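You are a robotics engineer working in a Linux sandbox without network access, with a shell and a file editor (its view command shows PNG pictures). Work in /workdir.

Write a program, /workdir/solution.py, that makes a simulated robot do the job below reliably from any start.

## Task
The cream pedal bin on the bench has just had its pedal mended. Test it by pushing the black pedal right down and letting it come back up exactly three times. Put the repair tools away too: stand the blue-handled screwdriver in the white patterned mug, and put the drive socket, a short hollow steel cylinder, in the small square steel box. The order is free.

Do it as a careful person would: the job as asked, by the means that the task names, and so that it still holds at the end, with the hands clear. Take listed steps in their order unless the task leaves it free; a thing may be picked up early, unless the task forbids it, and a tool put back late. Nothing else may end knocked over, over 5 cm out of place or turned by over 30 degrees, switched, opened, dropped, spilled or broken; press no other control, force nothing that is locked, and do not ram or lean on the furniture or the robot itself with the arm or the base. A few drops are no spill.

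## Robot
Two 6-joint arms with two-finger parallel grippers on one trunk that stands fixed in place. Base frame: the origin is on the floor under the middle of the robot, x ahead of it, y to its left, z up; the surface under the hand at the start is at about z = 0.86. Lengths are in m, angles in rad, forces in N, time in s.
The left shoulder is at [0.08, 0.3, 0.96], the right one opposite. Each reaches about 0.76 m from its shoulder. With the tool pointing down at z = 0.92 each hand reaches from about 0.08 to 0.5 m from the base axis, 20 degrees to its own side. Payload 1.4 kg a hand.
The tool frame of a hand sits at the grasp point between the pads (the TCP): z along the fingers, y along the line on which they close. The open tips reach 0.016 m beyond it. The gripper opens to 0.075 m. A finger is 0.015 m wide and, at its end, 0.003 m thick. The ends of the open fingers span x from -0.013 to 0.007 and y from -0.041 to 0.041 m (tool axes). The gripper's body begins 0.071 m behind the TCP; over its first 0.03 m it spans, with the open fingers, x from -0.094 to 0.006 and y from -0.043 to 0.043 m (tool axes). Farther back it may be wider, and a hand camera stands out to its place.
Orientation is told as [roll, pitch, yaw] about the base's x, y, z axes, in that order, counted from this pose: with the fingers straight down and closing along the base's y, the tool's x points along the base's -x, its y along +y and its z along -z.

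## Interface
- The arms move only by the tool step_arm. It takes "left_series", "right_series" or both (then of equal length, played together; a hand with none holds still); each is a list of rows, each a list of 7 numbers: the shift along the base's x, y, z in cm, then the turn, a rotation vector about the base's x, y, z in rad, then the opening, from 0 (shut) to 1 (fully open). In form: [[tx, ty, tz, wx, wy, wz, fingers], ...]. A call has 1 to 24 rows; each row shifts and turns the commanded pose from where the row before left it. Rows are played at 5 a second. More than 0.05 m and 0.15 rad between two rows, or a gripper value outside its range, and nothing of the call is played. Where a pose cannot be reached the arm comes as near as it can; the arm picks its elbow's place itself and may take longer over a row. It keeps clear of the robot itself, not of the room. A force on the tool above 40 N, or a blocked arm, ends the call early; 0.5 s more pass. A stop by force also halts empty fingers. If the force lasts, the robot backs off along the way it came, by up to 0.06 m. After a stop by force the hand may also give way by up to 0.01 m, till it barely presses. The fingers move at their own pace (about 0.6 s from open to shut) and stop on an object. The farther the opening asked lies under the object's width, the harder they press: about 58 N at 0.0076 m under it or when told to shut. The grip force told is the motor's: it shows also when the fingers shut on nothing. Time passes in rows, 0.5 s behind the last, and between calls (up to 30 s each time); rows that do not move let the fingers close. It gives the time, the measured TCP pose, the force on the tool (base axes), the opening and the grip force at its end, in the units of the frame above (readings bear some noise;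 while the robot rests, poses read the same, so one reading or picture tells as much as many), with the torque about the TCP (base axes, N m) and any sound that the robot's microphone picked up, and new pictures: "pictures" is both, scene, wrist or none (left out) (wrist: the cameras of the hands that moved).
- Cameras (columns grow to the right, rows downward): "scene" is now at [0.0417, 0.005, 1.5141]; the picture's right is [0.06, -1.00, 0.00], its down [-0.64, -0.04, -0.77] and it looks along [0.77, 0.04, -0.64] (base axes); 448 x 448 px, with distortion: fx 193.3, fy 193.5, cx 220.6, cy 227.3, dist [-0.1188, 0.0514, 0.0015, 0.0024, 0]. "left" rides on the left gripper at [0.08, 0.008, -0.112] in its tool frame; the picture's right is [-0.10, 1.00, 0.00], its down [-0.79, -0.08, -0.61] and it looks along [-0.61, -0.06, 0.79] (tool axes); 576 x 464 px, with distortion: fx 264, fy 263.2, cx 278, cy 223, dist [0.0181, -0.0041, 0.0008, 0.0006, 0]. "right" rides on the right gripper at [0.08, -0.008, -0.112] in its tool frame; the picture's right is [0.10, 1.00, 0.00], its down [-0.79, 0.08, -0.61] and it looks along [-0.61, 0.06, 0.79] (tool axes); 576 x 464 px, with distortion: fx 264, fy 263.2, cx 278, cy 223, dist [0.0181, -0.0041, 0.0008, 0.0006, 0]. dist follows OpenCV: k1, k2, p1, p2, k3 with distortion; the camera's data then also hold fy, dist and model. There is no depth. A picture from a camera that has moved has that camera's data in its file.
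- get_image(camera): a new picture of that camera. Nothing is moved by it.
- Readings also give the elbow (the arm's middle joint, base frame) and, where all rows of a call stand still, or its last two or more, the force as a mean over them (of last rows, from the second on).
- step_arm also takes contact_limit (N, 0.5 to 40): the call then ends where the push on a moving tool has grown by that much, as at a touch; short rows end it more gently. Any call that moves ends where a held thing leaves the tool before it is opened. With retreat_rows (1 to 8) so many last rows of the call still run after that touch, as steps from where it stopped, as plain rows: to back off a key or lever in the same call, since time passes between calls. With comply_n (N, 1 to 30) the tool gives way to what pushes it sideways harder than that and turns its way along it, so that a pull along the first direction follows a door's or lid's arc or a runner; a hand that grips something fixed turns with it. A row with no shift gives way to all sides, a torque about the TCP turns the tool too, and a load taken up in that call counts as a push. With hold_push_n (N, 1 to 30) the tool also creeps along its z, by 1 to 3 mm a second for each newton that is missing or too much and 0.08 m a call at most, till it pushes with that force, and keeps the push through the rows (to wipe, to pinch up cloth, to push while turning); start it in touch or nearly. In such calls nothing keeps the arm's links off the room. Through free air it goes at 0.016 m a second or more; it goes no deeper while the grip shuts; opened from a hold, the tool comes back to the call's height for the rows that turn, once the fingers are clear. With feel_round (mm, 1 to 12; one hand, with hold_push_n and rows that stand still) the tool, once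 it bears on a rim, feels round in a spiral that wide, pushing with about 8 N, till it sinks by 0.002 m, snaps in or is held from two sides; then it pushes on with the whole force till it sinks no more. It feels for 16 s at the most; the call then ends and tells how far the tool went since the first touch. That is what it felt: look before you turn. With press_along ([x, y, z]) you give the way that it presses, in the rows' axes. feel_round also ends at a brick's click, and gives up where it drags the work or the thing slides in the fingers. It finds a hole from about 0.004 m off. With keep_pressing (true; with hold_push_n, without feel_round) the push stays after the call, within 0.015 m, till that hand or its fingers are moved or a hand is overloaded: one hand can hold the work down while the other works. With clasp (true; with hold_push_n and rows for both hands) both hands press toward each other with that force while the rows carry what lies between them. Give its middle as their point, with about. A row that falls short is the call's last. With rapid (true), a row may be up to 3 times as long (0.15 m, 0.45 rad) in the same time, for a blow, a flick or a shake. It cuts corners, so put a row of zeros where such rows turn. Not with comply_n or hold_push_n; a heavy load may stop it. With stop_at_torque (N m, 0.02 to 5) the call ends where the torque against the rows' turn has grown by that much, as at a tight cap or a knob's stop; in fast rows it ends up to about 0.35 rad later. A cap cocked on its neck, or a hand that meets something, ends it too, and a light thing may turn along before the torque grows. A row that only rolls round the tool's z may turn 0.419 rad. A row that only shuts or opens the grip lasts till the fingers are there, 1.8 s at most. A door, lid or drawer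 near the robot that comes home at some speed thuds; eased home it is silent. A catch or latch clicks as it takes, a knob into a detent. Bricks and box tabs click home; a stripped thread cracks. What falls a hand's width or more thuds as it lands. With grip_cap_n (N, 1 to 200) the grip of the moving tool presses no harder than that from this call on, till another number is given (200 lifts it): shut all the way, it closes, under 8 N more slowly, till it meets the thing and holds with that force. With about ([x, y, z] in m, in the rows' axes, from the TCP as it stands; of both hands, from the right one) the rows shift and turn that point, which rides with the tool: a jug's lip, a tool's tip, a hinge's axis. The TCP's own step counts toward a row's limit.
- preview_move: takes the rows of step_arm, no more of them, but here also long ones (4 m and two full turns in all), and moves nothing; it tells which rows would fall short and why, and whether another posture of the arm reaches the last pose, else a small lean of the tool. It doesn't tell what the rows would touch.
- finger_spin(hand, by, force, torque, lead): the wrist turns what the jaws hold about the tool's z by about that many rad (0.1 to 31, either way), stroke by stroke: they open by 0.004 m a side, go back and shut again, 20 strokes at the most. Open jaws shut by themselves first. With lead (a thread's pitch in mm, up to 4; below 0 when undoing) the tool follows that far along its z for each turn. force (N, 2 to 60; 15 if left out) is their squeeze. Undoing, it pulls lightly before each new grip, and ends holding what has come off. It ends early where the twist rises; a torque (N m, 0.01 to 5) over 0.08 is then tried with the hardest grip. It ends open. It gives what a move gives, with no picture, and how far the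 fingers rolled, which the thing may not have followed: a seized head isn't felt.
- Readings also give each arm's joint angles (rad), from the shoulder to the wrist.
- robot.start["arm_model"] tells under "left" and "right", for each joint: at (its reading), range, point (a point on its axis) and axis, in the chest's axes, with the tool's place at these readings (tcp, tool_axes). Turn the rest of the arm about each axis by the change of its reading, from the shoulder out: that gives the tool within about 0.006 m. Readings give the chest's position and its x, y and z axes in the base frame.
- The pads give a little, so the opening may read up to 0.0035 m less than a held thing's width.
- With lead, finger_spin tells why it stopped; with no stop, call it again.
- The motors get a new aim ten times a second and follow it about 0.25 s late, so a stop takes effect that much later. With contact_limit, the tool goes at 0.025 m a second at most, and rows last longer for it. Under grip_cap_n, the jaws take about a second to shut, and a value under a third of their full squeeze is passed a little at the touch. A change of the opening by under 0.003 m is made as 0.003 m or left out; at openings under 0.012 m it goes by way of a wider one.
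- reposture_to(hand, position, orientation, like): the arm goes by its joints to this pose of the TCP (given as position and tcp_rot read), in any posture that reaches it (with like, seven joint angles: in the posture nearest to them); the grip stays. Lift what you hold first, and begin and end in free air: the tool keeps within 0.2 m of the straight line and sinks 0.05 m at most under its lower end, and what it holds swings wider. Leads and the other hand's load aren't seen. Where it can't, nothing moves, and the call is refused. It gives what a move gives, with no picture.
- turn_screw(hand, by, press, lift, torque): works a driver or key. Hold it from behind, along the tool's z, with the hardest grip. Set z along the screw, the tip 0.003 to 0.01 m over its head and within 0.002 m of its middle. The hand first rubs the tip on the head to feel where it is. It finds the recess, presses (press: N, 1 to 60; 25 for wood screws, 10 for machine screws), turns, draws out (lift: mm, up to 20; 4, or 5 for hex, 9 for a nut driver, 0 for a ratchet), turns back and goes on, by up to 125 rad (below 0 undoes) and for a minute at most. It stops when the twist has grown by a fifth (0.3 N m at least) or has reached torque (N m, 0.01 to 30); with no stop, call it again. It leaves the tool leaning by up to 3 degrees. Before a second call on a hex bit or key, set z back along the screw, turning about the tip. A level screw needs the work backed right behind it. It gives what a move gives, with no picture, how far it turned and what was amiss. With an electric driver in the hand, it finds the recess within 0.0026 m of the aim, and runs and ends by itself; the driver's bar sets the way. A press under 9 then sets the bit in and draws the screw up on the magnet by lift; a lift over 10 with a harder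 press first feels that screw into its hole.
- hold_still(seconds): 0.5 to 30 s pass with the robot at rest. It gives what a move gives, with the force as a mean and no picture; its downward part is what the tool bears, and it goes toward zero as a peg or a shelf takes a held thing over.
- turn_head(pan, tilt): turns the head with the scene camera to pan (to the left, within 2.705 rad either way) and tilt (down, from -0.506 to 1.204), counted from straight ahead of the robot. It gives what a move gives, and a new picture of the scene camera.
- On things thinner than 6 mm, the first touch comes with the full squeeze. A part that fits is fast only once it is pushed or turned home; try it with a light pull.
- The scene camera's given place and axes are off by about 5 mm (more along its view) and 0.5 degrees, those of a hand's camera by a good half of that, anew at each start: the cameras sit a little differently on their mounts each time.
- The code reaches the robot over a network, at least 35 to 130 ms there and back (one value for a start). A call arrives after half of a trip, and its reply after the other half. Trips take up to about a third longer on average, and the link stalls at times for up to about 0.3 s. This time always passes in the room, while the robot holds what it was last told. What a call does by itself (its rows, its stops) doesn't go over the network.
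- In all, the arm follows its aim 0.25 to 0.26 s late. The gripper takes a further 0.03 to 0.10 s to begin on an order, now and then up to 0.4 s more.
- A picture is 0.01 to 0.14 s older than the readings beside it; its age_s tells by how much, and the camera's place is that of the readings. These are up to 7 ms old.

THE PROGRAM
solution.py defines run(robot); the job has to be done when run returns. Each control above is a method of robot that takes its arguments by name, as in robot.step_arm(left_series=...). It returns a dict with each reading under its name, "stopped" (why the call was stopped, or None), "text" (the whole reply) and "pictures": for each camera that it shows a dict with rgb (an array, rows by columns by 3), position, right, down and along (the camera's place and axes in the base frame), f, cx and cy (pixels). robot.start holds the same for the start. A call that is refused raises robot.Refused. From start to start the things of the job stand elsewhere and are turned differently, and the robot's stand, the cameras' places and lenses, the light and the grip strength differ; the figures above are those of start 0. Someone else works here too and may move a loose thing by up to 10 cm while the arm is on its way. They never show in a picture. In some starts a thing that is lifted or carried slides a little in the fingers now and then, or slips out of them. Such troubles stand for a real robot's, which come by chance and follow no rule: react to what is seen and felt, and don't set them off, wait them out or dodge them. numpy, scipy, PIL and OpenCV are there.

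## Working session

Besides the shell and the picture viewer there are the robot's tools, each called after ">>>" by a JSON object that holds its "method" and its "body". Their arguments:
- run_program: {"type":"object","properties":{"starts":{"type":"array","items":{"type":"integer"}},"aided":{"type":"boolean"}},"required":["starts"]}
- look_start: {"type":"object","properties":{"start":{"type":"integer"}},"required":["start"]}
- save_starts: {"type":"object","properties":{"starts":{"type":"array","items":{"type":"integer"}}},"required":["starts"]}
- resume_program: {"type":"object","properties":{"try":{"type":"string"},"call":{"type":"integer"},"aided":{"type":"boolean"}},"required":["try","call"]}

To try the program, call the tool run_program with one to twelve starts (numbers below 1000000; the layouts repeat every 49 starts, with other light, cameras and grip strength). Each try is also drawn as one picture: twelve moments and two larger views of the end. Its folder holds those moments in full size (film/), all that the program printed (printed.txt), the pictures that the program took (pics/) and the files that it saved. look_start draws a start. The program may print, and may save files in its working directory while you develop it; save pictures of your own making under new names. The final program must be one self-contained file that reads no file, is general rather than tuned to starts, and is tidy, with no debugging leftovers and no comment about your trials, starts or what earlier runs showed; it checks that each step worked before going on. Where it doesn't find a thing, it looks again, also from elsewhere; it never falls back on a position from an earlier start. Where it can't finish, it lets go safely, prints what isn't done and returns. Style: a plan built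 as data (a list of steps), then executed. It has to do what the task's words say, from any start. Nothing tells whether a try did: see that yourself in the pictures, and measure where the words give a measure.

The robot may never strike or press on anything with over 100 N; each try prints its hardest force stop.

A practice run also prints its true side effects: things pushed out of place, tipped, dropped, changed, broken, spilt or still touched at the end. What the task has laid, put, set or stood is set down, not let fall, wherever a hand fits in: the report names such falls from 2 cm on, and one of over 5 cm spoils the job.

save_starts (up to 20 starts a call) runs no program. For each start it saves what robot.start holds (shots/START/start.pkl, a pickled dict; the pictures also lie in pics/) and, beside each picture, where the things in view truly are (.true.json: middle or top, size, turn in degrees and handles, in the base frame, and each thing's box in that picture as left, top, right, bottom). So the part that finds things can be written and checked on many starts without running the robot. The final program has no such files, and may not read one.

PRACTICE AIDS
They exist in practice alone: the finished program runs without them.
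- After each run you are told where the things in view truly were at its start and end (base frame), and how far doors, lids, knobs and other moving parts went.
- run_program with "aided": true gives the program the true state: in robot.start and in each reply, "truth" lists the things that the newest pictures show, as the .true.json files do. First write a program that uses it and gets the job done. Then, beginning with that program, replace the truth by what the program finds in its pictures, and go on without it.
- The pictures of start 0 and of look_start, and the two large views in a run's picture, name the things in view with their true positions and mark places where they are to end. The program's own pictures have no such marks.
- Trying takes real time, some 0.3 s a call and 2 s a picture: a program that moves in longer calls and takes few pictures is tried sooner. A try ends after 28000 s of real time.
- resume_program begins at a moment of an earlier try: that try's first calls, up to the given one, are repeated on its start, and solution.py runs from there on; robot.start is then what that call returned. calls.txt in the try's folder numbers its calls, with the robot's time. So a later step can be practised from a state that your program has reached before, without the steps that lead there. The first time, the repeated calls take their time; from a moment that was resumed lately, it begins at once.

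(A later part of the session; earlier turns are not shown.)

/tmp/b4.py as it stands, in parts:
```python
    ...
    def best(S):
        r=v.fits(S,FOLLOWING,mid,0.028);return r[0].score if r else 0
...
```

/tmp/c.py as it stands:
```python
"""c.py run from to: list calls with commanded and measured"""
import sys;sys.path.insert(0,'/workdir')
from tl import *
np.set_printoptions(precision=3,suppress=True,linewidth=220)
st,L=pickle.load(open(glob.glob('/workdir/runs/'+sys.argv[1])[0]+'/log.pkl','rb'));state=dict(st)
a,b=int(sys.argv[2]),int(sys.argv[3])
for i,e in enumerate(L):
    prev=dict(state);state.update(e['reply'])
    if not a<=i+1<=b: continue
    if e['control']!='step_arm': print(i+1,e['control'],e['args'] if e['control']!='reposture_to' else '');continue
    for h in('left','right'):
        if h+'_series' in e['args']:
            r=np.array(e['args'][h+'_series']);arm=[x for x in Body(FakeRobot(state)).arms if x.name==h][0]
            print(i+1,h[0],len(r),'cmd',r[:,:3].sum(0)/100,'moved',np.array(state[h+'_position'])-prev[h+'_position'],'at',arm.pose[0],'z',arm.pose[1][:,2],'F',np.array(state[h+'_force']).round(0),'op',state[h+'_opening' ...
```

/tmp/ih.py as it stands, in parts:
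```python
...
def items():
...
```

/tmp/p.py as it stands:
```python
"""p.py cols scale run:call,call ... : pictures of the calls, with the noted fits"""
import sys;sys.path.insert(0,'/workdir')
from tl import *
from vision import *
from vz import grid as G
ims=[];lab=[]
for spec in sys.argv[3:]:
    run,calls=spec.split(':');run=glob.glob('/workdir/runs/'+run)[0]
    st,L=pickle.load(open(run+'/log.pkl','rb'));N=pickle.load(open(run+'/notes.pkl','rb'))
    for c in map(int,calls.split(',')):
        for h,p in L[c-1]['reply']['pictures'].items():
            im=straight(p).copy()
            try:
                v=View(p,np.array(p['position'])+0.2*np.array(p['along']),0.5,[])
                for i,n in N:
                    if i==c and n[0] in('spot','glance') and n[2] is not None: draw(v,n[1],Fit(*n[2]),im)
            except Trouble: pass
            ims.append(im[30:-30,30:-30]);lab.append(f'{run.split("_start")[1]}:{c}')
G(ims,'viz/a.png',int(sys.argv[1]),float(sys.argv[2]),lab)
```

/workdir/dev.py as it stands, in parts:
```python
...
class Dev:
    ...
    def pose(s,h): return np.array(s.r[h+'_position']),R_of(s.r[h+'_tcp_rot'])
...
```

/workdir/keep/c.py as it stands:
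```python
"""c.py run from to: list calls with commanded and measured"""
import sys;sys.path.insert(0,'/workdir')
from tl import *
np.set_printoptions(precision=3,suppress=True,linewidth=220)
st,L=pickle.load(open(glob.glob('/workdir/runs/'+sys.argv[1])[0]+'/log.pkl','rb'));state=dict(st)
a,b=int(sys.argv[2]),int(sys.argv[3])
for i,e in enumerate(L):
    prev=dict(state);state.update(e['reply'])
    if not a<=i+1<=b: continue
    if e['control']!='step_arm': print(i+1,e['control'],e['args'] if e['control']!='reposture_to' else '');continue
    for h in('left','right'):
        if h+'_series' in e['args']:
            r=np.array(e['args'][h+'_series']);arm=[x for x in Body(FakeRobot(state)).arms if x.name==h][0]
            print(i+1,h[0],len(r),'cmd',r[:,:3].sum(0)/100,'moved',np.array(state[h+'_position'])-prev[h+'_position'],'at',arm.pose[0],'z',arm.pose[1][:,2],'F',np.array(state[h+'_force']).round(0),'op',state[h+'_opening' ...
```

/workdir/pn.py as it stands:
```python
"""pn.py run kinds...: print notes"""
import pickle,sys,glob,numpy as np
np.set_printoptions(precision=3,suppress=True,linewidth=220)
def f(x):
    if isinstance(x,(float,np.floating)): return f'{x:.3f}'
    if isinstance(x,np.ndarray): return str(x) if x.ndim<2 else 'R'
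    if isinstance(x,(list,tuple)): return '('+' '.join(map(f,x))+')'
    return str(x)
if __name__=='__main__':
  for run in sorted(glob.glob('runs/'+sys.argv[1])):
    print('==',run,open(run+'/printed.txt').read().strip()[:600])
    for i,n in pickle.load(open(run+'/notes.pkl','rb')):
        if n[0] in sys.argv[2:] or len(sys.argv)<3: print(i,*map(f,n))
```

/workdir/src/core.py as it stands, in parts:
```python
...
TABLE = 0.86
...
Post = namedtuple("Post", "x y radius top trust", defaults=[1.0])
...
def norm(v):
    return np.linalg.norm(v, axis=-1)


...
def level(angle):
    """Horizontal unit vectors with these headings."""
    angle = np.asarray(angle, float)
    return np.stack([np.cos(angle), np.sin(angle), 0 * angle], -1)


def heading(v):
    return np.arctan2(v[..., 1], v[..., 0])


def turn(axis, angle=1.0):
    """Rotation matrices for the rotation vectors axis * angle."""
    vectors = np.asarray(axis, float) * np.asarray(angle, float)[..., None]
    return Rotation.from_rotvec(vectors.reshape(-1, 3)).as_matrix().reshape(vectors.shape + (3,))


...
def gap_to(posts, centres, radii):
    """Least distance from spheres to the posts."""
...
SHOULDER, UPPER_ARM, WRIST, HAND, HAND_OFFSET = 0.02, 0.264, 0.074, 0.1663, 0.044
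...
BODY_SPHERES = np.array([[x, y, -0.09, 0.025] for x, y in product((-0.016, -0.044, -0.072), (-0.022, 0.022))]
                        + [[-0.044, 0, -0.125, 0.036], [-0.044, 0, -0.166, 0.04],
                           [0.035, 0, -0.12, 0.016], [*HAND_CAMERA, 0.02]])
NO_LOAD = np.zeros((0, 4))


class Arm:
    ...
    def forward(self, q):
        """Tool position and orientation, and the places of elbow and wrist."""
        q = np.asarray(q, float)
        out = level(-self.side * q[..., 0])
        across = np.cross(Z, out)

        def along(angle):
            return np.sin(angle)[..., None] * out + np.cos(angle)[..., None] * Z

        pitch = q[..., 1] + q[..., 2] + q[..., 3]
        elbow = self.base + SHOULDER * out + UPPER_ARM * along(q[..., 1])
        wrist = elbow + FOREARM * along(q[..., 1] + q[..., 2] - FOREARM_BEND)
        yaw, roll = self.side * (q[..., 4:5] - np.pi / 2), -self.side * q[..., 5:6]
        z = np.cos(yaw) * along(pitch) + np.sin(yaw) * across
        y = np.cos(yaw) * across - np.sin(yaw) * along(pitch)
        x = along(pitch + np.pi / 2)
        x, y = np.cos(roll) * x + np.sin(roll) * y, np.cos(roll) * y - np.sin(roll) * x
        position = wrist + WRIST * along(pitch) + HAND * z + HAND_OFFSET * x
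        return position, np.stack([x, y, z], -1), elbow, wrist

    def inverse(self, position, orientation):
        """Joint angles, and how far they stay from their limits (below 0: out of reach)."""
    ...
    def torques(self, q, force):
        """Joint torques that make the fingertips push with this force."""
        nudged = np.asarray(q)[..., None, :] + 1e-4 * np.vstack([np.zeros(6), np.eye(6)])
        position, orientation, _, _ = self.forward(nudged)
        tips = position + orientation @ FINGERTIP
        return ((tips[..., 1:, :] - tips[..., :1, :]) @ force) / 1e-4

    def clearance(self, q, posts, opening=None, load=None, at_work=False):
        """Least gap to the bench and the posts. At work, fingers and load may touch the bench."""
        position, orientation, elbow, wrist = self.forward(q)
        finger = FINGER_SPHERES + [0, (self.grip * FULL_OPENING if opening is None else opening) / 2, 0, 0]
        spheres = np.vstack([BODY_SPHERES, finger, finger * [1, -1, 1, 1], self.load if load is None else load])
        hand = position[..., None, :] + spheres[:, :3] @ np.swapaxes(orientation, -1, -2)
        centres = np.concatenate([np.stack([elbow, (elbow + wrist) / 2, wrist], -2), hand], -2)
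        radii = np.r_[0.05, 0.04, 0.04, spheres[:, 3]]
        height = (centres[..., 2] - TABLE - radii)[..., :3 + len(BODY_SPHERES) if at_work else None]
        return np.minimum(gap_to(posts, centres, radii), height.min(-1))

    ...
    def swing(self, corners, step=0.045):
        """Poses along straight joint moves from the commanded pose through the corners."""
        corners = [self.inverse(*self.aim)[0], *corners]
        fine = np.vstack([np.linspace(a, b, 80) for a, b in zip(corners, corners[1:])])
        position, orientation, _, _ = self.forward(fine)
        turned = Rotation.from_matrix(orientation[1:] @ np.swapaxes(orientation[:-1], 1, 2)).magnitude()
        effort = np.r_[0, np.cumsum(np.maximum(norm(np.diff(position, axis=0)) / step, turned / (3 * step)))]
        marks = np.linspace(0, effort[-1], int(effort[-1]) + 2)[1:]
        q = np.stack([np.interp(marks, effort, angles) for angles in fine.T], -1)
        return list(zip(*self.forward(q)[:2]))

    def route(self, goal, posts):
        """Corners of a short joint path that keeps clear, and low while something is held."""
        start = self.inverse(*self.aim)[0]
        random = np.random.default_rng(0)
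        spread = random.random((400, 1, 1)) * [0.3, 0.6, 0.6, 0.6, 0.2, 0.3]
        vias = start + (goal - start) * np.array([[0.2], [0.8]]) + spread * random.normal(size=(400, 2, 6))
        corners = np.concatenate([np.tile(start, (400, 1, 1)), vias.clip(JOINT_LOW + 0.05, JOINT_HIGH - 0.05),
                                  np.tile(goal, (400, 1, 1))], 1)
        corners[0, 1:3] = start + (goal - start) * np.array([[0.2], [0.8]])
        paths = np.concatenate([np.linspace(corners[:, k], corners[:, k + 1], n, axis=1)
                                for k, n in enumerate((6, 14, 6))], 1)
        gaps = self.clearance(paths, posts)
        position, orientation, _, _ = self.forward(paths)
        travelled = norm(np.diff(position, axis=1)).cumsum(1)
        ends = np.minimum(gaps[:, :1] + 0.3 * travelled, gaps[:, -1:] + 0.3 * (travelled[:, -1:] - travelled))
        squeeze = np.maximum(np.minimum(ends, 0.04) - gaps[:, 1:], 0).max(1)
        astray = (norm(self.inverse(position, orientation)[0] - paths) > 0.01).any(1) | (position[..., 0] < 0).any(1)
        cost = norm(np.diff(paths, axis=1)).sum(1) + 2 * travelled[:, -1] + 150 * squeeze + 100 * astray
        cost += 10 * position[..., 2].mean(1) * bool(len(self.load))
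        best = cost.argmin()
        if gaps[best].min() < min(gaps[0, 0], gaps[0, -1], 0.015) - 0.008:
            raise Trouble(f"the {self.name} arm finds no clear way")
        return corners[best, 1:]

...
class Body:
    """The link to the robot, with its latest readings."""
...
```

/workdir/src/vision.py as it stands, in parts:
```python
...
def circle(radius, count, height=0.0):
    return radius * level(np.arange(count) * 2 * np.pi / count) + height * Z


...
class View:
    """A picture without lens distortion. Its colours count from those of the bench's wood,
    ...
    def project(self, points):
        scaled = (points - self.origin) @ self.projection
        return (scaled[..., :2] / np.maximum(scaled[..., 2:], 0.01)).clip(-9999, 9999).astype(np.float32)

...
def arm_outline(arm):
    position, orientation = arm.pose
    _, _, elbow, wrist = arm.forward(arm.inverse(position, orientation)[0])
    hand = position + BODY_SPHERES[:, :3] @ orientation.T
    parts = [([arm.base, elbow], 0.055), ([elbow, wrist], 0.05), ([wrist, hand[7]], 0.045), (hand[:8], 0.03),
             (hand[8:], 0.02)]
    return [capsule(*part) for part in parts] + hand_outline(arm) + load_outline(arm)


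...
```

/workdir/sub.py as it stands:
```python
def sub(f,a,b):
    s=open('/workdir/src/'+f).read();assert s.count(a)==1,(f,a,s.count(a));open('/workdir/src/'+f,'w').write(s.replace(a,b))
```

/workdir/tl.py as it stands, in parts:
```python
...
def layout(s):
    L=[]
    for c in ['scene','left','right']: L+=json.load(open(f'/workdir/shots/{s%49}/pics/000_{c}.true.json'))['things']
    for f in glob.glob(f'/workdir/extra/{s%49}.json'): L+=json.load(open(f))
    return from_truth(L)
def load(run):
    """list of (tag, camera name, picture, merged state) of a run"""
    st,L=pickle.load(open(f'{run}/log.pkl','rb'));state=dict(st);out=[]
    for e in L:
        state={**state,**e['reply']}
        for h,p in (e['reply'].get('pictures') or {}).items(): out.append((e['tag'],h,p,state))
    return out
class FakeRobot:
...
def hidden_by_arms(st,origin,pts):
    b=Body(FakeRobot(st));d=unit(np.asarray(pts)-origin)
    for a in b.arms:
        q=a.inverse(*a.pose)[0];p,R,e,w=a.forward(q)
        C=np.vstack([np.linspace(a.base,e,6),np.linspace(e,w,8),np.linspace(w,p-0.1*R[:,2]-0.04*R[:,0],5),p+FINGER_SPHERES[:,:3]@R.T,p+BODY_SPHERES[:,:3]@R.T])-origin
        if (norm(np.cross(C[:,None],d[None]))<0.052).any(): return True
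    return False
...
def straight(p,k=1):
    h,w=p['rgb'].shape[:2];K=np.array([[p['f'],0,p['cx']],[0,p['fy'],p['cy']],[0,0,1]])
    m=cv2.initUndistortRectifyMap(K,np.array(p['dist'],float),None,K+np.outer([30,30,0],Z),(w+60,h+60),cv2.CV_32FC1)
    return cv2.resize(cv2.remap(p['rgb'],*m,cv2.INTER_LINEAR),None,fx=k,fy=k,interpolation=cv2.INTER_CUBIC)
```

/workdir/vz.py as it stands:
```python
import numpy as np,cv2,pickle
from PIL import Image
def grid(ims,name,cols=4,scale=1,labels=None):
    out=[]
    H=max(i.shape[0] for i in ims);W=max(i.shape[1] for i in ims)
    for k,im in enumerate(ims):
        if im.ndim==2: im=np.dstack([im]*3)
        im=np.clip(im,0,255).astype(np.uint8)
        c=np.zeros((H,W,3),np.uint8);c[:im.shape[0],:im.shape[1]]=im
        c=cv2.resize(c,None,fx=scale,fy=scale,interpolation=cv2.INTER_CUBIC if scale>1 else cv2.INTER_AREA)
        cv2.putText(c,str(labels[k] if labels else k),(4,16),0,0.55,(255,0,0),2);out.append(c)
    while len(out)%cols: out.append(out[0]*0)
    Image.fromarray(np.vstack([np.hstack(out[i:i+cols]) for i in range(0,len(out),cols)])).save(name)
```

View /workdir/viz/a.png

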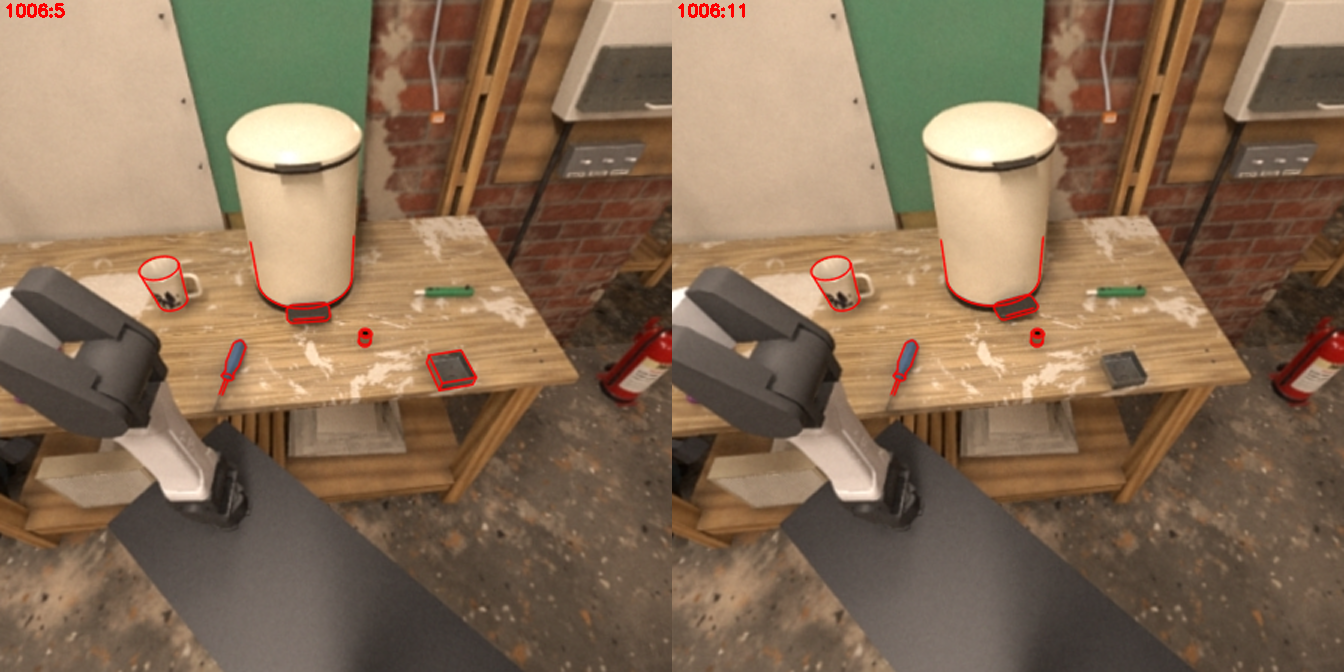

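```bash
cd /workdir; cat > /tmp/k2.py <<'E'
import sys;sys.path.insert(0,'/workdir')
from tl import *
np.set_printoptions(precision=3,suppress=True,linewidth=220)
out=[]
for run in sorted(glob.glob('/workdir/runs/'+sys.argv[1]+'/log.pkl')):
    s=int(run[:-8].split('start')[1]);T=layout(s);b=T['pedal'].position-0.15*T['pedal'].axis
    st,L=pickle.load(open(run,'rb'));state=dict(st);best={'move':(9,),'rest':(9,)}
    for i,e in enumerate(L):
        if e['control']=='step_arm':
            for arm in Body(FakeRobot(state)).arms:
                p,R=arm.pose;rows=e['args'].get(arm.name+'_series',[])
                for k,r in enumerate(rows):
                    p=p+np.array(r[:3])/100;R=turn(np.array(r[3:6]))@R;q=arm.inverse(p,R)[0];_,_,el,w=arm.forward(q)
                    d=np.hypot(max(norm((w-b)[:2])-0.12,0),max(w[2]-1.2,0))
                    kind='move' if k<len(rows)-2 and norm(np.array(rows)[:,:3].sum(0))>8 else 'rest'
                    ang=np.degrees(heading(turn(Z,-heading(T['pedal'].axis))@(w-b)))
                    if d<best[kind][0]: best[kind]=(round(d,3),i+1,round(w[2],2),round(q[3],2),round(ang))
        state.update(e['reply'])
    out.append((run[14:-8],best))
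for kind in('move','rest'):
    print(kind)
    for r,b in sorted(out,key=lambda o:o[1][kind][0])[:12]: print(' ',r,*b[kind])
E
export OMP_NUM_THREADS=1; python /tmp/k2.py '03[0-389]*'; ls runs/039_start1006/film; python - <<'E'
from PIL import Image
a=Image.open('/workdir/runs/039_start1006/film/02_31s.png');print(a.size)
import glob
from vz import grid as G
import numpy as np
ims=[np.array(Image.open(f).convert('RGB')) for f in ['/workdir/runs/039_start1006/film/02_31s.png','/workdir/runs/039_start1006/film/04_63s.png','/workdir/runs/039_start1006/film/10_167s.png']]
G([im[40:330,40:380] for im in ims],'viz/a.png',3,1.4,['a','b','c'])
E
```

```text
move
  039_start1006 0.078 6 1.22 1.49 -22
  030_start1007 0.107 23 1.19 1.31 11
  030_start1006 0.123 105 1.17 1.12 -36
  032_start1014 0.14 89 1.2 1.08 1
  032_start1002 0.141 89 1.19 1.1 -1
  031_start994 0.146 22 1.18 1.13 22
  038_start994 0.147 62 1.17 1.12 22
  038_start986 0.15 67 1.2 1.09 15
  030_start986 0.151 38 1.2 1.08 15
  032_start1011 0.151 69 1.1 0.61 22
  039_start985 0.154 46 1.16 1.18 7
  032_start1003 0.159 88 1.19 1.0 1
rest
  039_start1006 0.085 8 1.24 1.54 -17
  030_start1006 0.11 90 1.2 1.33 -40
  030_start1007 0.118 65 1.09 0.66 -8
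  032_start1014 0.125 48 1.1 0.88 -6
  032_start1002 0.126 57 1.15 0.95 3
  033_start1028 0.129 47 1.08 0.84 -8
  038_start994 0.14 24 1.16 1.07 15
  031_start994 0.142 14 1.12 0.9 15
  032_start1011 0.145 67 1.06 0.76 22
  038_start992 0.145 174 1.11 0.73 -19
  032_start1003 0.146 46 1.06 0.8 -8
  030_start992 0.149 110 1.12 0.92 -28
00_0s.png
01_10s.png
02_31s.png
03_46s.png
04_63s.png
05_85s.png
06_88s.png
07_108s.png
08_122s.png
09_133s.png
10_167s.png
11_193s.png
(640, 400)
```

View /workdir/viz/a.png

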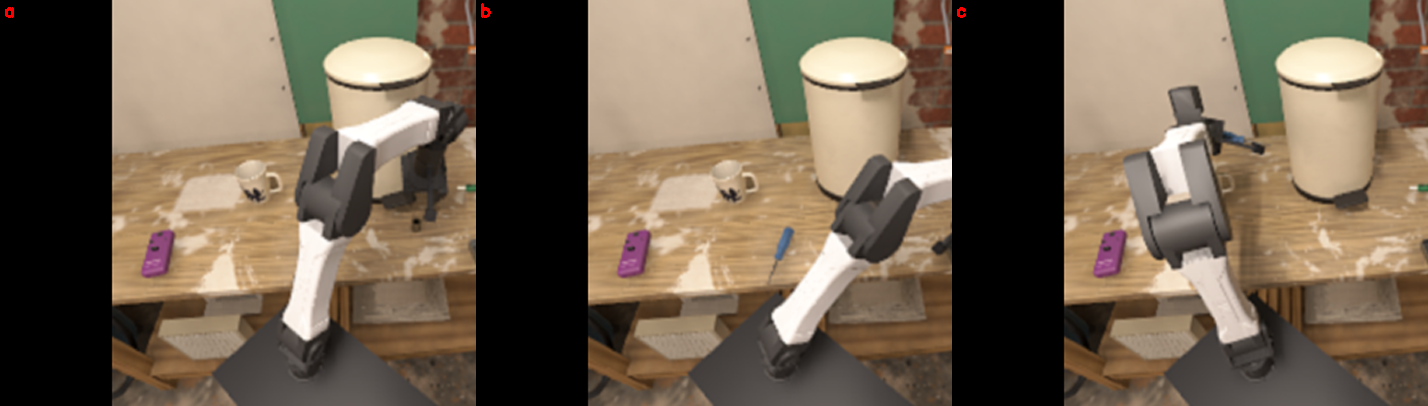

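```bash
cd /workdir; cat > /tmp/k3.py <<'E'
import sys;sys.path.insert(0,'/workdir')
from tl import *
from vision import *
from vz import grid as G
ims=[];lab=[]
for spec in sys.argv[1:]:
    run,k=spec.split(':');run=glob.glob('/workdir/runs/'+run)[0];st,L=pickle.load(open(run+'/log.pkl','rb'));state=dict(st);P=[]
    for i,e in enumerate(L):
        state={**state,**e['reply']}
        if e['control']=='get_image' and e['args']['camera']=='scene':
            arm=max(Body(FakeRobot(state)).arms,key=lambda a:a.pose[0][0])
            if arm.pose[0][0]>0.33: P.append((i+1,e['reply']['pictures']['scene'],arm))
    for j in map(int,k.split(',')):
        i,p,arm=P[j];K=4;im=straight(p,K).copy();v=View(p,0.55*X+TABLE*Z,0.35,[])
        q=arm.inverse(*arm.pose)[0];pos,R,el,w=arm.forward(q);out=level(-arm.side*q[0]);pitch=q[1:4].sum()
        al=lambda a:np.sin(a)*out+np.cos(a)*Z
        pr=lambda c:tuple(((v.project(c[None])[0]+0.5)*K).astype(int).tolist())
        for c,r in [(el,0.05),((el+w)/2,0.04),(w,0.04)]+[(pos+R@s[:3],s[3]) for s in BODY_SPHERES[6:]]:
            cv2.circle(im,pr(c),int(K*p['f']*r/((c-v.origin)@np.array(p['along']))),(255,0,0),1,cv2.LINE_AA)
        y=w+WRIST*al(pitch)
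        for t in np.arange(0,0.101,0.02): cv2.circle(im,pr(y-t*al(pitch+np.pi/2)),3,(0,255,0),-1)
        for t in np.arange(0,0.101,0.02): cv2.circle(im,pr(w-t*al(pitch+np.pi/2)),3,(0,255,255),-1)
        u=pr(w);im=cv2.copyMakeBorder(im,230,230,230,230,0);ims.append(im[u[1]:u[1]+460,u[0]:u[0]+460]);lab.append(f'{run[-4:]}:{i}')
G(ims,'viz/a.png',3,1,lab)
E
export OMP_NUM_THREADS=1; python /tmp/k3.py '039_start1006:0,1,-1' '039_start1012:0,1,-1'
```

```text
(no output)
```

View /workdir/viz/a.png

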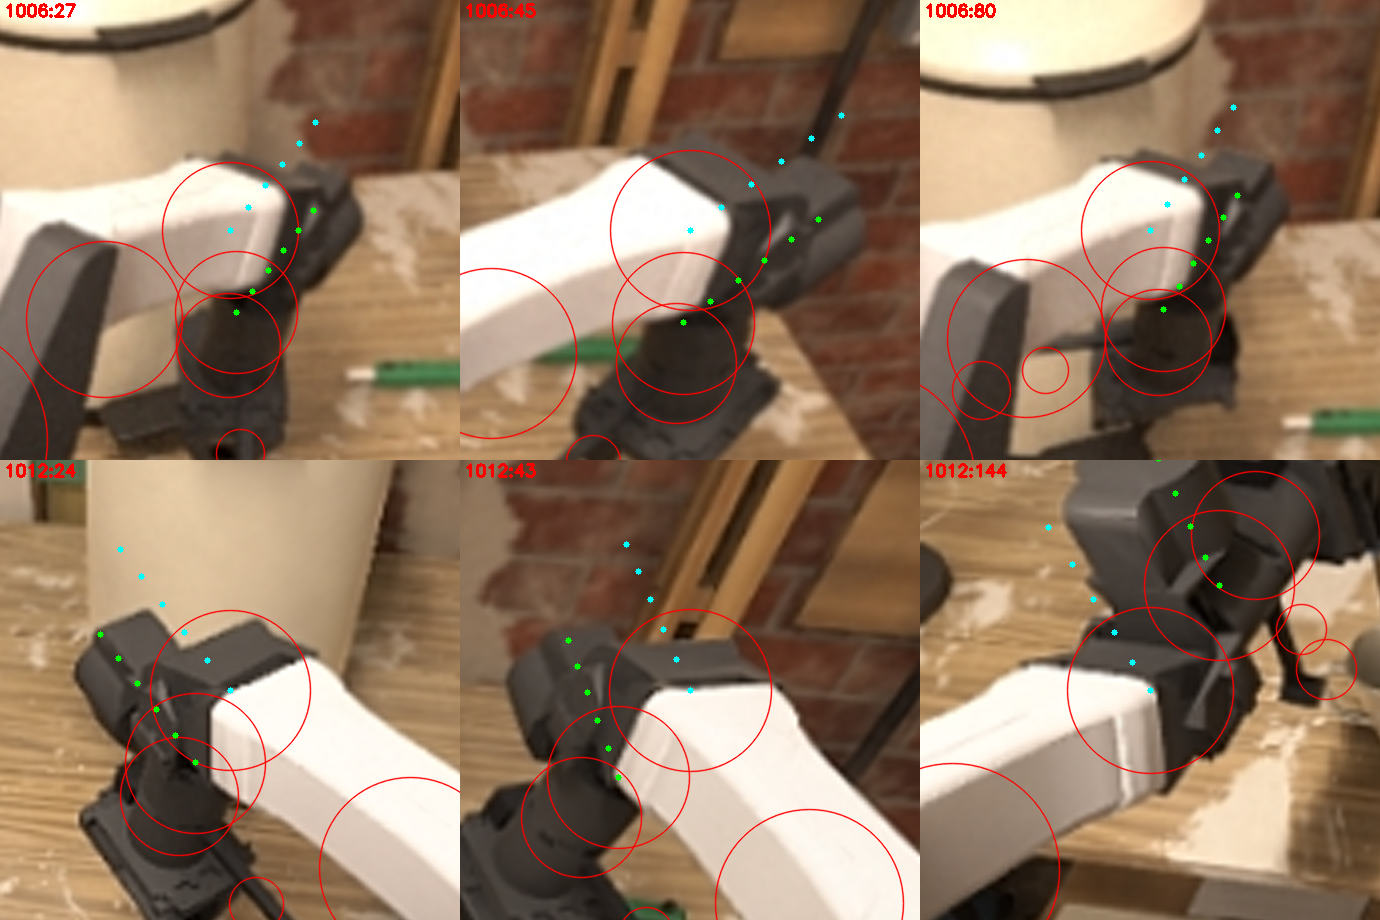

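```bash
cd /workdir; cat /tmp/feas.py; cat /tmp/feas2.py; python pn.py 039_start999 choice spot grasp | cut -c1-200 | tail -32 | head -22;  python pn.py 039_start999 glance | tail -8; python /tmp/p.py 3 0.8 '039_start999:7,31'; python /tmp/c.py 039_start999 5 36 | cut -c1-170
```

```text
import sys;sys.path.insert(0,'/workdir')
from tl import *
st=pickle.load(open('shots/0/start.pkl','rb'));b=Body(FakeRobot(st))
for s in range(49):
    T=layout(s);c=choose_press(b.arms,T);a=c.arm;q,room=a.inverse(c.position,c.orientation)
    o=f'{s} P{c.cost:.1f} t{np.arccos(-c.orientation[2,2]):.2f} r{room:.2f}'
    for n in ('socket','screwdriver'):
        try: c,d=choose_grasp(b.arms,n,T,4);o+=f' {n[1]}{c.cost:.1f}{"" if d else "R"}'
        except Trouble as e: o+=f' {n} FAIL'
    print(o,end=' | ' if s%4<3 else '\n')
import sys;sys.path.insert(0,'/workdir')
from tl import *
import es;S=es.head_set()
st=pickle.load(open('shots/0/start.pkl','rb'));b=Body(FakeRobot(st));n='screwdriver'
for s in range(49):
    v,T,_=es.head_view(*S[s][1:],hide=False);edge=es.front_edge(v,T['pedal']);o=f'{s}'
    for k in range(4):
        c,d=choose_grasp(b.arms,n,T,4+3*k);a=c.arm;q,room=a.inverse(c.position,c.orientation)
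        gap=a.clearance(q,posts_of(T,(n,)),WORK_OPENING,at_work=True);hold=in_hand(T[n],c.position,c.orientation)
        o+=f' | {a.name[0]} {c.cost:.1f}{"" if d else "R"} along{-hold.position@hold.axis*1000:.0f} pitch{-c.orientation[2,0]:.2f} bank{c.orientation[2,1]:.2f} gap{gap*1000:.0f} room{room:.2f}'
        if d:
            g=into_mug(a,hold,None,T);o+=f' mug{g.cost:.1f} lean{np.arccos(min(1,-(g.orientation@hold.axis)[2])):.1f}';break
        r=choose_relay(b.arms,a,n,hold,c.orientation,T,edge)
        T[n]=Thing(r.position+r.orientation@hold.position,level(heading(r.orientation@hold.axis)))
    if k or c.cost>2.5: print(o)
put the socket in the box: there is no place to set the socket down
first press of the pedal: there is no place to set the socket down
first press of the pedal: there is no place to set the socket down
first press of the pedal: there is no place to set the
5 choice socket (0.596 right [ 0.571 -0.003  0.884] R)
7 spot socket (0.564 [ 0.682 -0.002  0.886] R 0)
12 choice socket (6.372 right [ 0.667 -0.022  0.887] R)
14 spot socket (0.569 [ 0.681 -0.006  0.887] R 0)
16 spot socket (0.564 [ 0.677 -0.008  0.886] R 0)
25 grasp socket [ 0.674 -0.01   0.898] [ 0.673 -0.01   0.888] [ 0.669 -0.01   0.89 ] ([-0.002 -0.    -0.   ] [-0.833 -0.    -0.554])
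29 choice box (1.918 right [ 0.648 -0.349  0.877] R)
31 spot box None
33 choice relay (inf right [ 0.703 -0.009  0.874] R)
35 choice relay (inf right [ 0.703 -0.009  0.874] R)
37 choice relay (inf right [ 0.703 -0.009  0.874] R)
39 choice relay (inf right [ 0.703 -0.009  0.874] R)
41 choice relay (inf right [ 0.703 -0.009  0.874] R)
43 choice relay (inf right [ 0.703 -0.009  0.874] R)
45 choice relay (inf right [ 0.703 -0.009  0.874] R)
47 choice relay (inf right [ 0.703 -0.009  0.874] R)
49 choice relay (inf right [ 0.703 -0.009  0.874] R)
51 choice relay (inf right [ 0.703 -0.009  0.874] R)
5 glance socket (0.430 [ 0.669 -0.021  0.875] R 0)
12 glance pedal (0.473 [ 0.733 -0.043  0.904] R 0)
12 glance mug (0.342 [0.643 0.316 0.86 ] R 0)
12 glance screwdriver (0.586 [0.586 0.118 0.873] R 0)
12 glance box (0.456 [ 0.573 -0.284  0.86 ] R 0)
12 glance socket (0.425 [ 0.669 -0.021  0.875] R 0)
29 glance mug (0.345 [0.645 0.318 0.86 ] R 0)
29 glance screwdriver (0.587 [0.586 0.118 0.872] R 0)
5 get_image {'camera': 'scene'}
6 r 18 cmd [ 0.325  0.565 -0.042] moved [ 0.324  0.567 -0.041] at [ 0.545 -0.015  0.97 ] z [ 0.573  0.288 -0.767] F [-6. -3. -2.] op 0.05  
7 get_image {'camera': 'right'}
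8 r 1 cmd [0. 0. 0.] moved [0.    0.001 0.   ] at [ 0.545 -0.014  0.97 ] z [ 0.574  0.288 -0.766] F [-6. -4. -2.] op 0.05  
9 hold_still {'seconds': 1.5}
10 r 4 cmd [-0.022 -0.011  0.066] moved [-0.021 -0.012  0.055] at [ 0.524 -0.027  1.024] z [ 0.566  0.284 -0.774] F [-0.  0. -3.] op 0.05  
11 r 17 cmd [-0.304 -0.554 -0.024] moved [-0.306 -0.558 -0.015] at [ 0.218 -0.585  1.009] z [ 0.152 -0.287 -0.946] F [ 2. -3.  2.] op 0.05  
12 get_image {'camera': 'scene'}
13 r 19 cmd [ 0.411  0.541 -0.044] moved [ 0.407  0.543 -0.041] at [ 0.625 -0.042  0.968] z [ 0.745  0.361 -0.56 ] F [-7. -3. -1.] op 0.05  
14 get_image {'camera': 'right'}
15 r 4 cmd [ 0.036  0.026 -0.035] moved [ 0.041  0.027 -0.03 ] at [ 0.666 -0.015  0.939] z [ 0.752  0.374 -0.543] F [-9. -4. -0.] op 0.05  
16 get_image {'camera': 'right'}
17 r 4 cmd [ 0.008  0.006 -0.027] moved [ 0.006  0.004 -0.032] at [ 0.672 -0.011  0.907] z [ 0.74   0.371 -0.561] F [-8. -4.  0.] op 0.05  
18 r 2 cmd [-0.    -0.    -0.006] moved [ 0.002  0.001 -0.004] at [ 0.674 -0.01   0.903] z [ 0.746  0.372 -0.553] F [6. 2. 2.] op 0.05  
19 r 2 cmd [ 0.     0.    -0.006] moved [ 0.     0.    -0.005] at [ 0.674 -0.01   0.898] z [ 0.746  0.373 -0.552] F [2. 0. 1.] op 0.05  
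20 r 2 cmd [ 0.    -0.    -0.006] moved [-0.002 -0.    -0.01 ] at [ 0.672 -0.011  0.888] z [ 0.743  0.373 -0.556] F [4. 2. 1.] op 0.05  
21 r 2 cmd [ 0.     0.    -0.006] moved [ 0.001  0.001 -0.001] at [ 0.673 -0.01   0.887] z [ 0.747  0.372 -0.55 ] F [3. 1. 2.] op 0.05  
22 r 2 cmd [ 0.    -0.    -0.006] moved [ 0.001  0.001 -0.   ] at [ 0.674 -0.009  0.887] z [ 0.751  0.375 -0.543] F [1. 0. 2.] op 0.05  
23 r 1 cmd [0.    0.    0.008] moved [-0.001 -0.001  0.001] at [ 0.674 -0.01   0.888] z [ 0.748  0.373 -0.55 ] F [-10.  -4.  -0.] op 0.05  
24 r 1 cmd [ 0.    -0.     0.008] moved [0.001 0.001 0.007] at [ 0.675 -0.009  0.895] z [ 0.749  0.374 -0.546] F [-10.  -5.  -1.] op 0.05  
25 r 1 cmd [-0.004 -0.002  0.   ] moved [-0.002 -0.001 -0.007] at [ 0.673 -0.01   0.888] z [ 0.745  0.372 -0.554] F [9. 4. 1.] op 0.05  
26 r 2 cmd [0. 0. 0.] moved [ 0.    -0.001 -0.   ] at [ 0.673 -0.011  0.888] z [ 0.746  0.37  -0.554] F [2. 1. 0.] op 0.0247  
27 get_image {'camera': 'right'}
28 r 4 cmd [ 0.   -0.    0.05] moved [-0.004 -0.001  0.046] at [ 0.669 -0.012  0.933] z [ 0.737  0.366 -0.568] F [ 9.  4. -0.] op 0.0247  
29 get_image {'camera': 'scene'}
30 r 12 cmd [-0.051 -0.335  0.022] moved [-0.054 -0.331  0.017] at [ 0.614 -0.343  0.95 ] z [ 0.609 -0.072 -0.79 ] F [ 7. -0.  1.] op 0.0247  
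31 get_image {'camera': 'right'}
32 hold_still {'seconds': 1.5}
33 r 1 cmd [0. 0. 0.] moved [-0.  0.  0.] at [ 0.614 -0.343  0.95 ] z [ 0.609 -0.072 -0.79 ] F [ 6. -1.  1.] op 0.0247  
34 hold_still {'seconds': 1.5}
35 r 1 cmd [0. 0. 0.] moved [-0.  0.  0.] at [ 0.614 -0.343  0.95 ] z [ 0.609 -0.072 -0.79 ] F [ 5. -1.  1.] op 0.0247  
36 hold_still {'seconds': 1.5}
```

```bash
cd /workdir; export OMP_NUM_THREADS=1 OPENBLAS_NUM_THREADS=1; python /tmp/feas.py > /tmp/feas_old.txt; cat > /tmp/e5.py <<'E'
import sys,re;sys.path.insert(0,'/workdir')
from sub import sub
sub('core.py','''NO_LOAD = np.zeros((0, 4))
''','''NO_LOAD = np.zeros((0, 4))
LINK_RADII = np.array([0.055, 0.04, 0.045, 0.038])  # at the elbow, the forearm, the wrist and the wrist's outer motor
''')
sub('core.py','''"""Tool position and orientation, and the places of elbow and wrist."""''','''"""Tool position and orientation, and the middles of the spheres that cover the arm."""''')
sub('core.py','''        x = along(pitch + np.pi / 2)
        x, y =''','''        x = along(pitch + np.pi / 2)
        links = np.stack([elbow, (elbow + wrist) / 2, wrist, wrist + WRIST * along(pitch) - 0.07 * x], -2)
        x, y =''')
sub('core.py','return position, np.stack([x, y, z], -1), elbow, wrist','return position, np.stack([x, y, z], -1), links')
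sub('core.py','position, orientation, _, _ = self.forward(nudged)','position, orientation, _ = self.forward(nudged)')
sub('core.py','position, orientation, _, _ = self.forward(fine)','position, orientation, _ = self.forward(fine)')
sub('core.py','position, orientation, _, _ = self.forward(paths)','position, orientation, _ = self.forward(paths)')
sub('core.py','position, orientation, elbow, wrist = self.forward(q)','position, orientation, links = self.forward(q)')
sub('core.py','''        centres = np.concatenate([np.stack([elbow, (elbow + wrist) / 2, wrist], -2), hand], -2)
        radii = np.r_[0.05, 0.04, 0.04, spheres[:, 3]]
        height = (centres[..., 2] - TABLE - radii)[..., :3 + len(BODY_SPHERES) if at_work else None]
''','''        centres, radii = np.concatenate([links, hand], -2), np.r_[LINK_RADII, spheres[:, 3]]
        height = (centres[..., 2] - TABLE - radii)[..., :len(LINK_RADII) + len(BODY_SPHERES) if at_work else None]
''')
sub('vision.py','''    _, _, elbow, wrist = arm.forward(arm.inverse(position, orientation)[0])
''','''    elbow, _, wrist, motor = arm.forward(arm.inverse(position, orientation)[0])[2]
''')
sub('vision.py','''([wrist, hand[7]], 0.045), (hand[:8], 0.03),
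             (hand[8:], 0.02)]''','''([wrist, motor, hand[7]], 0.045),
             (hand[:8], 0.03), (hand[8:], 0.02)]''')
E
python /tmp/e5.py; sed -i 's/p,R,e,w=a.forward(q)/p,R,(e,_,w,_)=a.forward(q)/' tl.py; python /tmp/feas.py > /tmp/feas_new.txt; cat /tmp/feas_old.txt; echo; cat /tmp/feas_new.txt
```

```text
0 P4.6 t0.70 r0.42 o0.2 c4.3R | 1 P4.8 t0.70 r0.32 o0.4 c1.4 | 2 P4.9 t0.82 r0.36 o3.0 c2.0 | 3 P4.4 t0.62 r0.49 o0.9 c2.1
4 P4.5 t0.66 r0.46 o0.2 c4.3R | 5 P4.4 t0.54 r0.55 o2.5 c4.2R | 6 P4.2 t0.58 r0.49 o0.2 c5.5R | 7 P5.1 t0.86 r0.28 o0.3 c7.3R
8 P4.5 t0.66 r0.39 o0.3 c4.4R | 9 P4.5 t0.66 r0.46 o0.0 c1.4 | 10 P4.9 t0.58 r0.43 o0.7 c3.6 | 11 P4.6 t0.70 r0.42 o0.0 c4.1R
12 P4.1 t0.54 r0.50 o0.6 c3.1 | 13 P4.4 t0.62 r0.48 o0.7 c7.2R | 14 P4.1 t0.54 r0.52 o0.0 c3.1 | 15 P5.0 t0.66 r0.40 o0.4 c4.5R
16 P4.8 t0.78 r0.38 o1.4 c5.2R | 17 P4.5 t0.66 r0.42 o0.4 c4.4R | 18 P5.1 t0.86 r0.29 o0.2 c4.3R | 19 P6.7 t1.06 r0.24 o7.5 c5.0R
20 P4.6 t0.70 r0.41 o0.2 c1.9 | 21 P4.5 t0.66 r0.41 o0.2 c1.5 | 22 P3.8 t0.42 r0.57 o0.0 c1.5 | 23 P4.1 t0.54 r0.48 o-0.0 c1.9
24 P4.7 t0.74 r0.39 o0.4 c1.5 | 25 P5.7 t0.86 r0.25 o2.1 c1.1 | 26 P3.2 t0.46 r0.86 o0.1 c0.9 | 27 P3.5 t0.38 r0.77 o0.1 c4.2R
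28 P4.7 t0.74 r0.35 o1.1 c4.5 | 29 P5.3 t0.98 r0.27 o0.5 c1.2 | 30 P4.1 t0.54 r0.57 o-0.0 c2.0 | 31 P5.5 t0.58 r0.43 o0.5 c4.1R
32 P4.6 t0.70 r0.37 o0.1 c6.1R | 33 P3.6 t0.42 r0.71 o0.4 c2.1 | 34 P3.7 t0.46 r0.55 o0.1 c1.1 | 35 P5.2 t0.90 r0.29 o0.6 c3.4
36 P5.1 t0.86 r0.30 o0.3 c2.1 | 37 P5.0 t0.74 r0.27 o0.4 c2.7 | 38 P4.5 t0.66 r0.38 o-0.0 c1.5 | 39 P5.2 t0.74 r0.31 o0.5 c1.6
40 P5.2 t0.78 r0.27 o0.3 c2.1 | 41 P5.8 t0.94 r0.22 o0.6 c4.7R | 42 P4.5 t0.66 r0.48 o0.1 c1.5 | 43 P6.8 t1.10 r0.28 o2.0 c2.5
44 P3.2 t0.46 r0.91 o0.1 c1.0 | 45 P4.6 t0.70 r0.40 o0.2 c1.5 | 46 P4.5 t0.82 r0.91 o2.0 c2.5 | 47 P4.2 t0.58 r0.49 o0.4 c1.7
48 P4.0 t0.46 r0.52 o0.3 c4.1R | 
0 P4.6 t0.70 r0.42 o0.2 c4.3R | 1 P4.8 t0.70 r0.32 o0.4 c1.4 | 2 P4.9 t0.82 r0.36 o3.0 c2.0 | 3 P4.4 t0.62 r0.49 o0.9 c2.1
4 P4.5 t0.66 r0.46 o0.3 c4.3R | 5 P4.4 t0.54 r0.55 o2.5 c4.2R | 6 P4.2 t0.58 r0.49 o0.2 c5.5R | 7 P5.1 t0.86 r0.28 o0.3 c7.3R
8 P4.5 t0.66 r0.39 o0.3 c4.4R | 9 P4.5 t0.66 r0.46 o0.0 c1.4 | 10 P5.0 t0.58 r0.33 o0.7 c3.6 | 11 P4.6 t0.70 r0.42 o0.0 c4.1R
12 P4.1 t0.54 r0.50 o0.6 c3.7 | 13 P4.4 t0.62 r0.48 o0.7 c7.2R | 14 P4.1 t0.54 r0.52 o0.1 c3.1 | 15 P5.0 t0.66 r0.40 o0.4 c4.5R
16 P4.8 t0.78 r0.38 o1.4 c5.2R | 17 P4.5 t0.66 r0.42 o0.4 c4.4R | 18 P5.1 t0.86 r0.29 o0.2 c4.3R | 19 P6.7 t1.06 r0.24 o7.5 c5.0R
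20 P4.6 t0.70 r0.41 o0.2 c1.9 | 21 P4.5 t0.66 r0.41 o0.2 c1.5 | 22 P3.8 t0.46 r0.61 o0.0 c1.5 | 23 P4.1 t0.54 r0.48 o-0.0 c1.9
24 P4.7 t0.74 r0.39 o0.4 c1.5 | 25 P5.7 t0.86 r0.25 o2.1 c1.1 | 26 P3.2 t0.50 r0.92 o0.1 c0.9 | 27 P3.5 t0.46 r0.83 o0.1 c4.2R
28 P4.7 t0.74 r0.35 o1.1 c4.5 | 29 P5.3 t0.98 r0.27 o0.5 c1.2 | 30 P4.1 t0.54 r0.57 o-0.0 c2.0 | 31 P5.5 t0.58 r0.43 o0.5 c4.1R
32 P4.6 t0.70 r0.37 o0.1 c6.1R | 33 P3.6 t0.46 r0.78 o0.4 c2.1 | 34 P3.7 t0.46 r0.55 o0.1 c1.2 | 35 P5.2 t0.90 r0.29 o0.6 c3.4
36 P5.1 t0.86 r0.30 o0.3 c2.1 | 37 P5.0 t0.74 r0.27 o0.4 c2.7 | 38 P4.5 t0.66 r0.38 o-0.0 c1.5 | 39 P5.2 t0.74 r0.31 o0.5 c1.6
40 P5.2 t0.78 r0.27 o0.3 c2.1 | 41 P5.8 t0.94 r0.22 o0.6 c4.7R | 42 P4.5 t0.66 r0.48 o0.1 c1.5 | 43 P6.8 t1.10 r0.28 o2.0 c2.5
44 P3.2 t0.54 r1.02 o0.1 c1.0 | 45 P4.6 t0.70 r0.40 o0.2 c1.5 | 46 P4.5 t0.82 r0.91 o2.0 c2.5 | 47 P4.2 t0.58 r0.49 o0.4 c1.7
48 P4.0 t0.50 r0.56 o0.3 c4.1R | 
```

```bash
cd /workdir; cat > /tmp/k2.py <<'E'
"""least modelled gap of links and hand body to the true bin / mug along commanded paths"""
import sys;sys.path.insert(0,'/workdir')
from tl import *
out=[]
for run in sorted(glob.glob('/workdir/runs/'+sys.argv[1]+'/log.pkl')):
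    s=int(run[:-8].split('start')[1]);T=layout(s);b=T['pedal'].position-0.15*T['pedal'].axis
    P={'bin':[Post(*b[:2],0.122,1.2)],'mug':[Post(*T['mug'].position[:2],0.043,0.965)]}
    st,L=pickle.load(open(run,'rb'));state=dict(st);best={}
    for i,e in enumerate(L):
        if e['control']=='step_arm':
            for arm in Body(FakeRobot(state)).arms:
                p,R=arm.pose;rows=e['args'].get(arm.name+'_series',[])
                if not rows or 'click' in str(e['reply'].get('heard')): continue
                long=np.abs(np.array(rows)[:,:3]).sum()>14
                for k,r in enumerate(rows):
                    p=p+np.array(r[:3])/100;R=turn(np.array(r[3:6]))@R;q=arm.inverse(p,R)[0];links=arm.forward(q)[2]
                    C=np.vstack([links,p+BODY_SPHERES[:,:3]@R.T,p]);rad=np.r_[LINK_RADII,BODY_SPHERES[:,3],0.015]
                    for n,posts in P.items():
                        g=gap_to(posts,C[:,None],rad[:,None]);key=(n,'long' if long else 'short')
                        if g.min()<best.get(key,(9,))[0]: best[key]=(round(g.min(),3),i+1,k+1,len(rows),int(g.argmin()))
        state.update(e['reply'])
    out.append((run[14:-8],best))
for key in sorted(out[0][1]):
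    print(key,*[f'{r} {b[key][0]} c{b[key][1]} r{b[key][2]}/{b[key][3]} s{b[key][4]};' for r,b in sorted(out,key=lambda o:o[1][key][0])[:7]])
E
export OMP_NUM_THREADS=1; python /tmp/k2.py '03[0-389]*'
```

```text
('bin', 'long') 039_start1006 -0.026 c6 r16/24 s3; 030_start1007 -0.003 c23 r7/15 s3; 033_start1016 0.006 c71 r1/24 s14; 038_start986 0.016 c67 r7/14 s3; 030_start986 0.017 c38 r7/14 s3; 031_start994 0.019 c32 r9/10 s3; 030_start1006 0.021 c90 r13/13 s3;
('bin', 'short') 039_start1006 -0.032 c8 r1/1 s3; 030_start988 -0.018 c68 r6/6 s14; 038_start988 -0.017 c122 r6/6 s14; 031_start983 -0.013 c49 r6/6 s14; 033_start1016 -0.013 c55 r7/7 s14; 032_start998 -0.011 c51 r7/7 s14; 033_start1017 -0.011 c50 r7/7 s14;
('mug', 'long') 038_start986 0.018 c186 r1/21 s14; 038_start982 0.025 c225 r1/20 s14; 032_start995 0.03 c105 r19/19 s8; 038_start992 0.031 c231 r1/20 s14; 031_start994 0.033 c167 r1/17 s14; 039_start1006 0.033 c141 r1/19 s14; 030_start992 0.035 c140 r1/15 s14;
('mug', 'short') 038_start992 -0.004 c225 r2/2 s14; 031_start983 -0.001 c122 r2/2 s14; 031_start994 -0.001 c161 r2/2 s14; 030_start992 0.0 c134 r2/2 s14; 033_start1017 -0.0 c120 r2/2 s14; 030_start987 0.001 c150 r2/2 s14; 031_start981 0.002 c120 r2/2 s14;
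```

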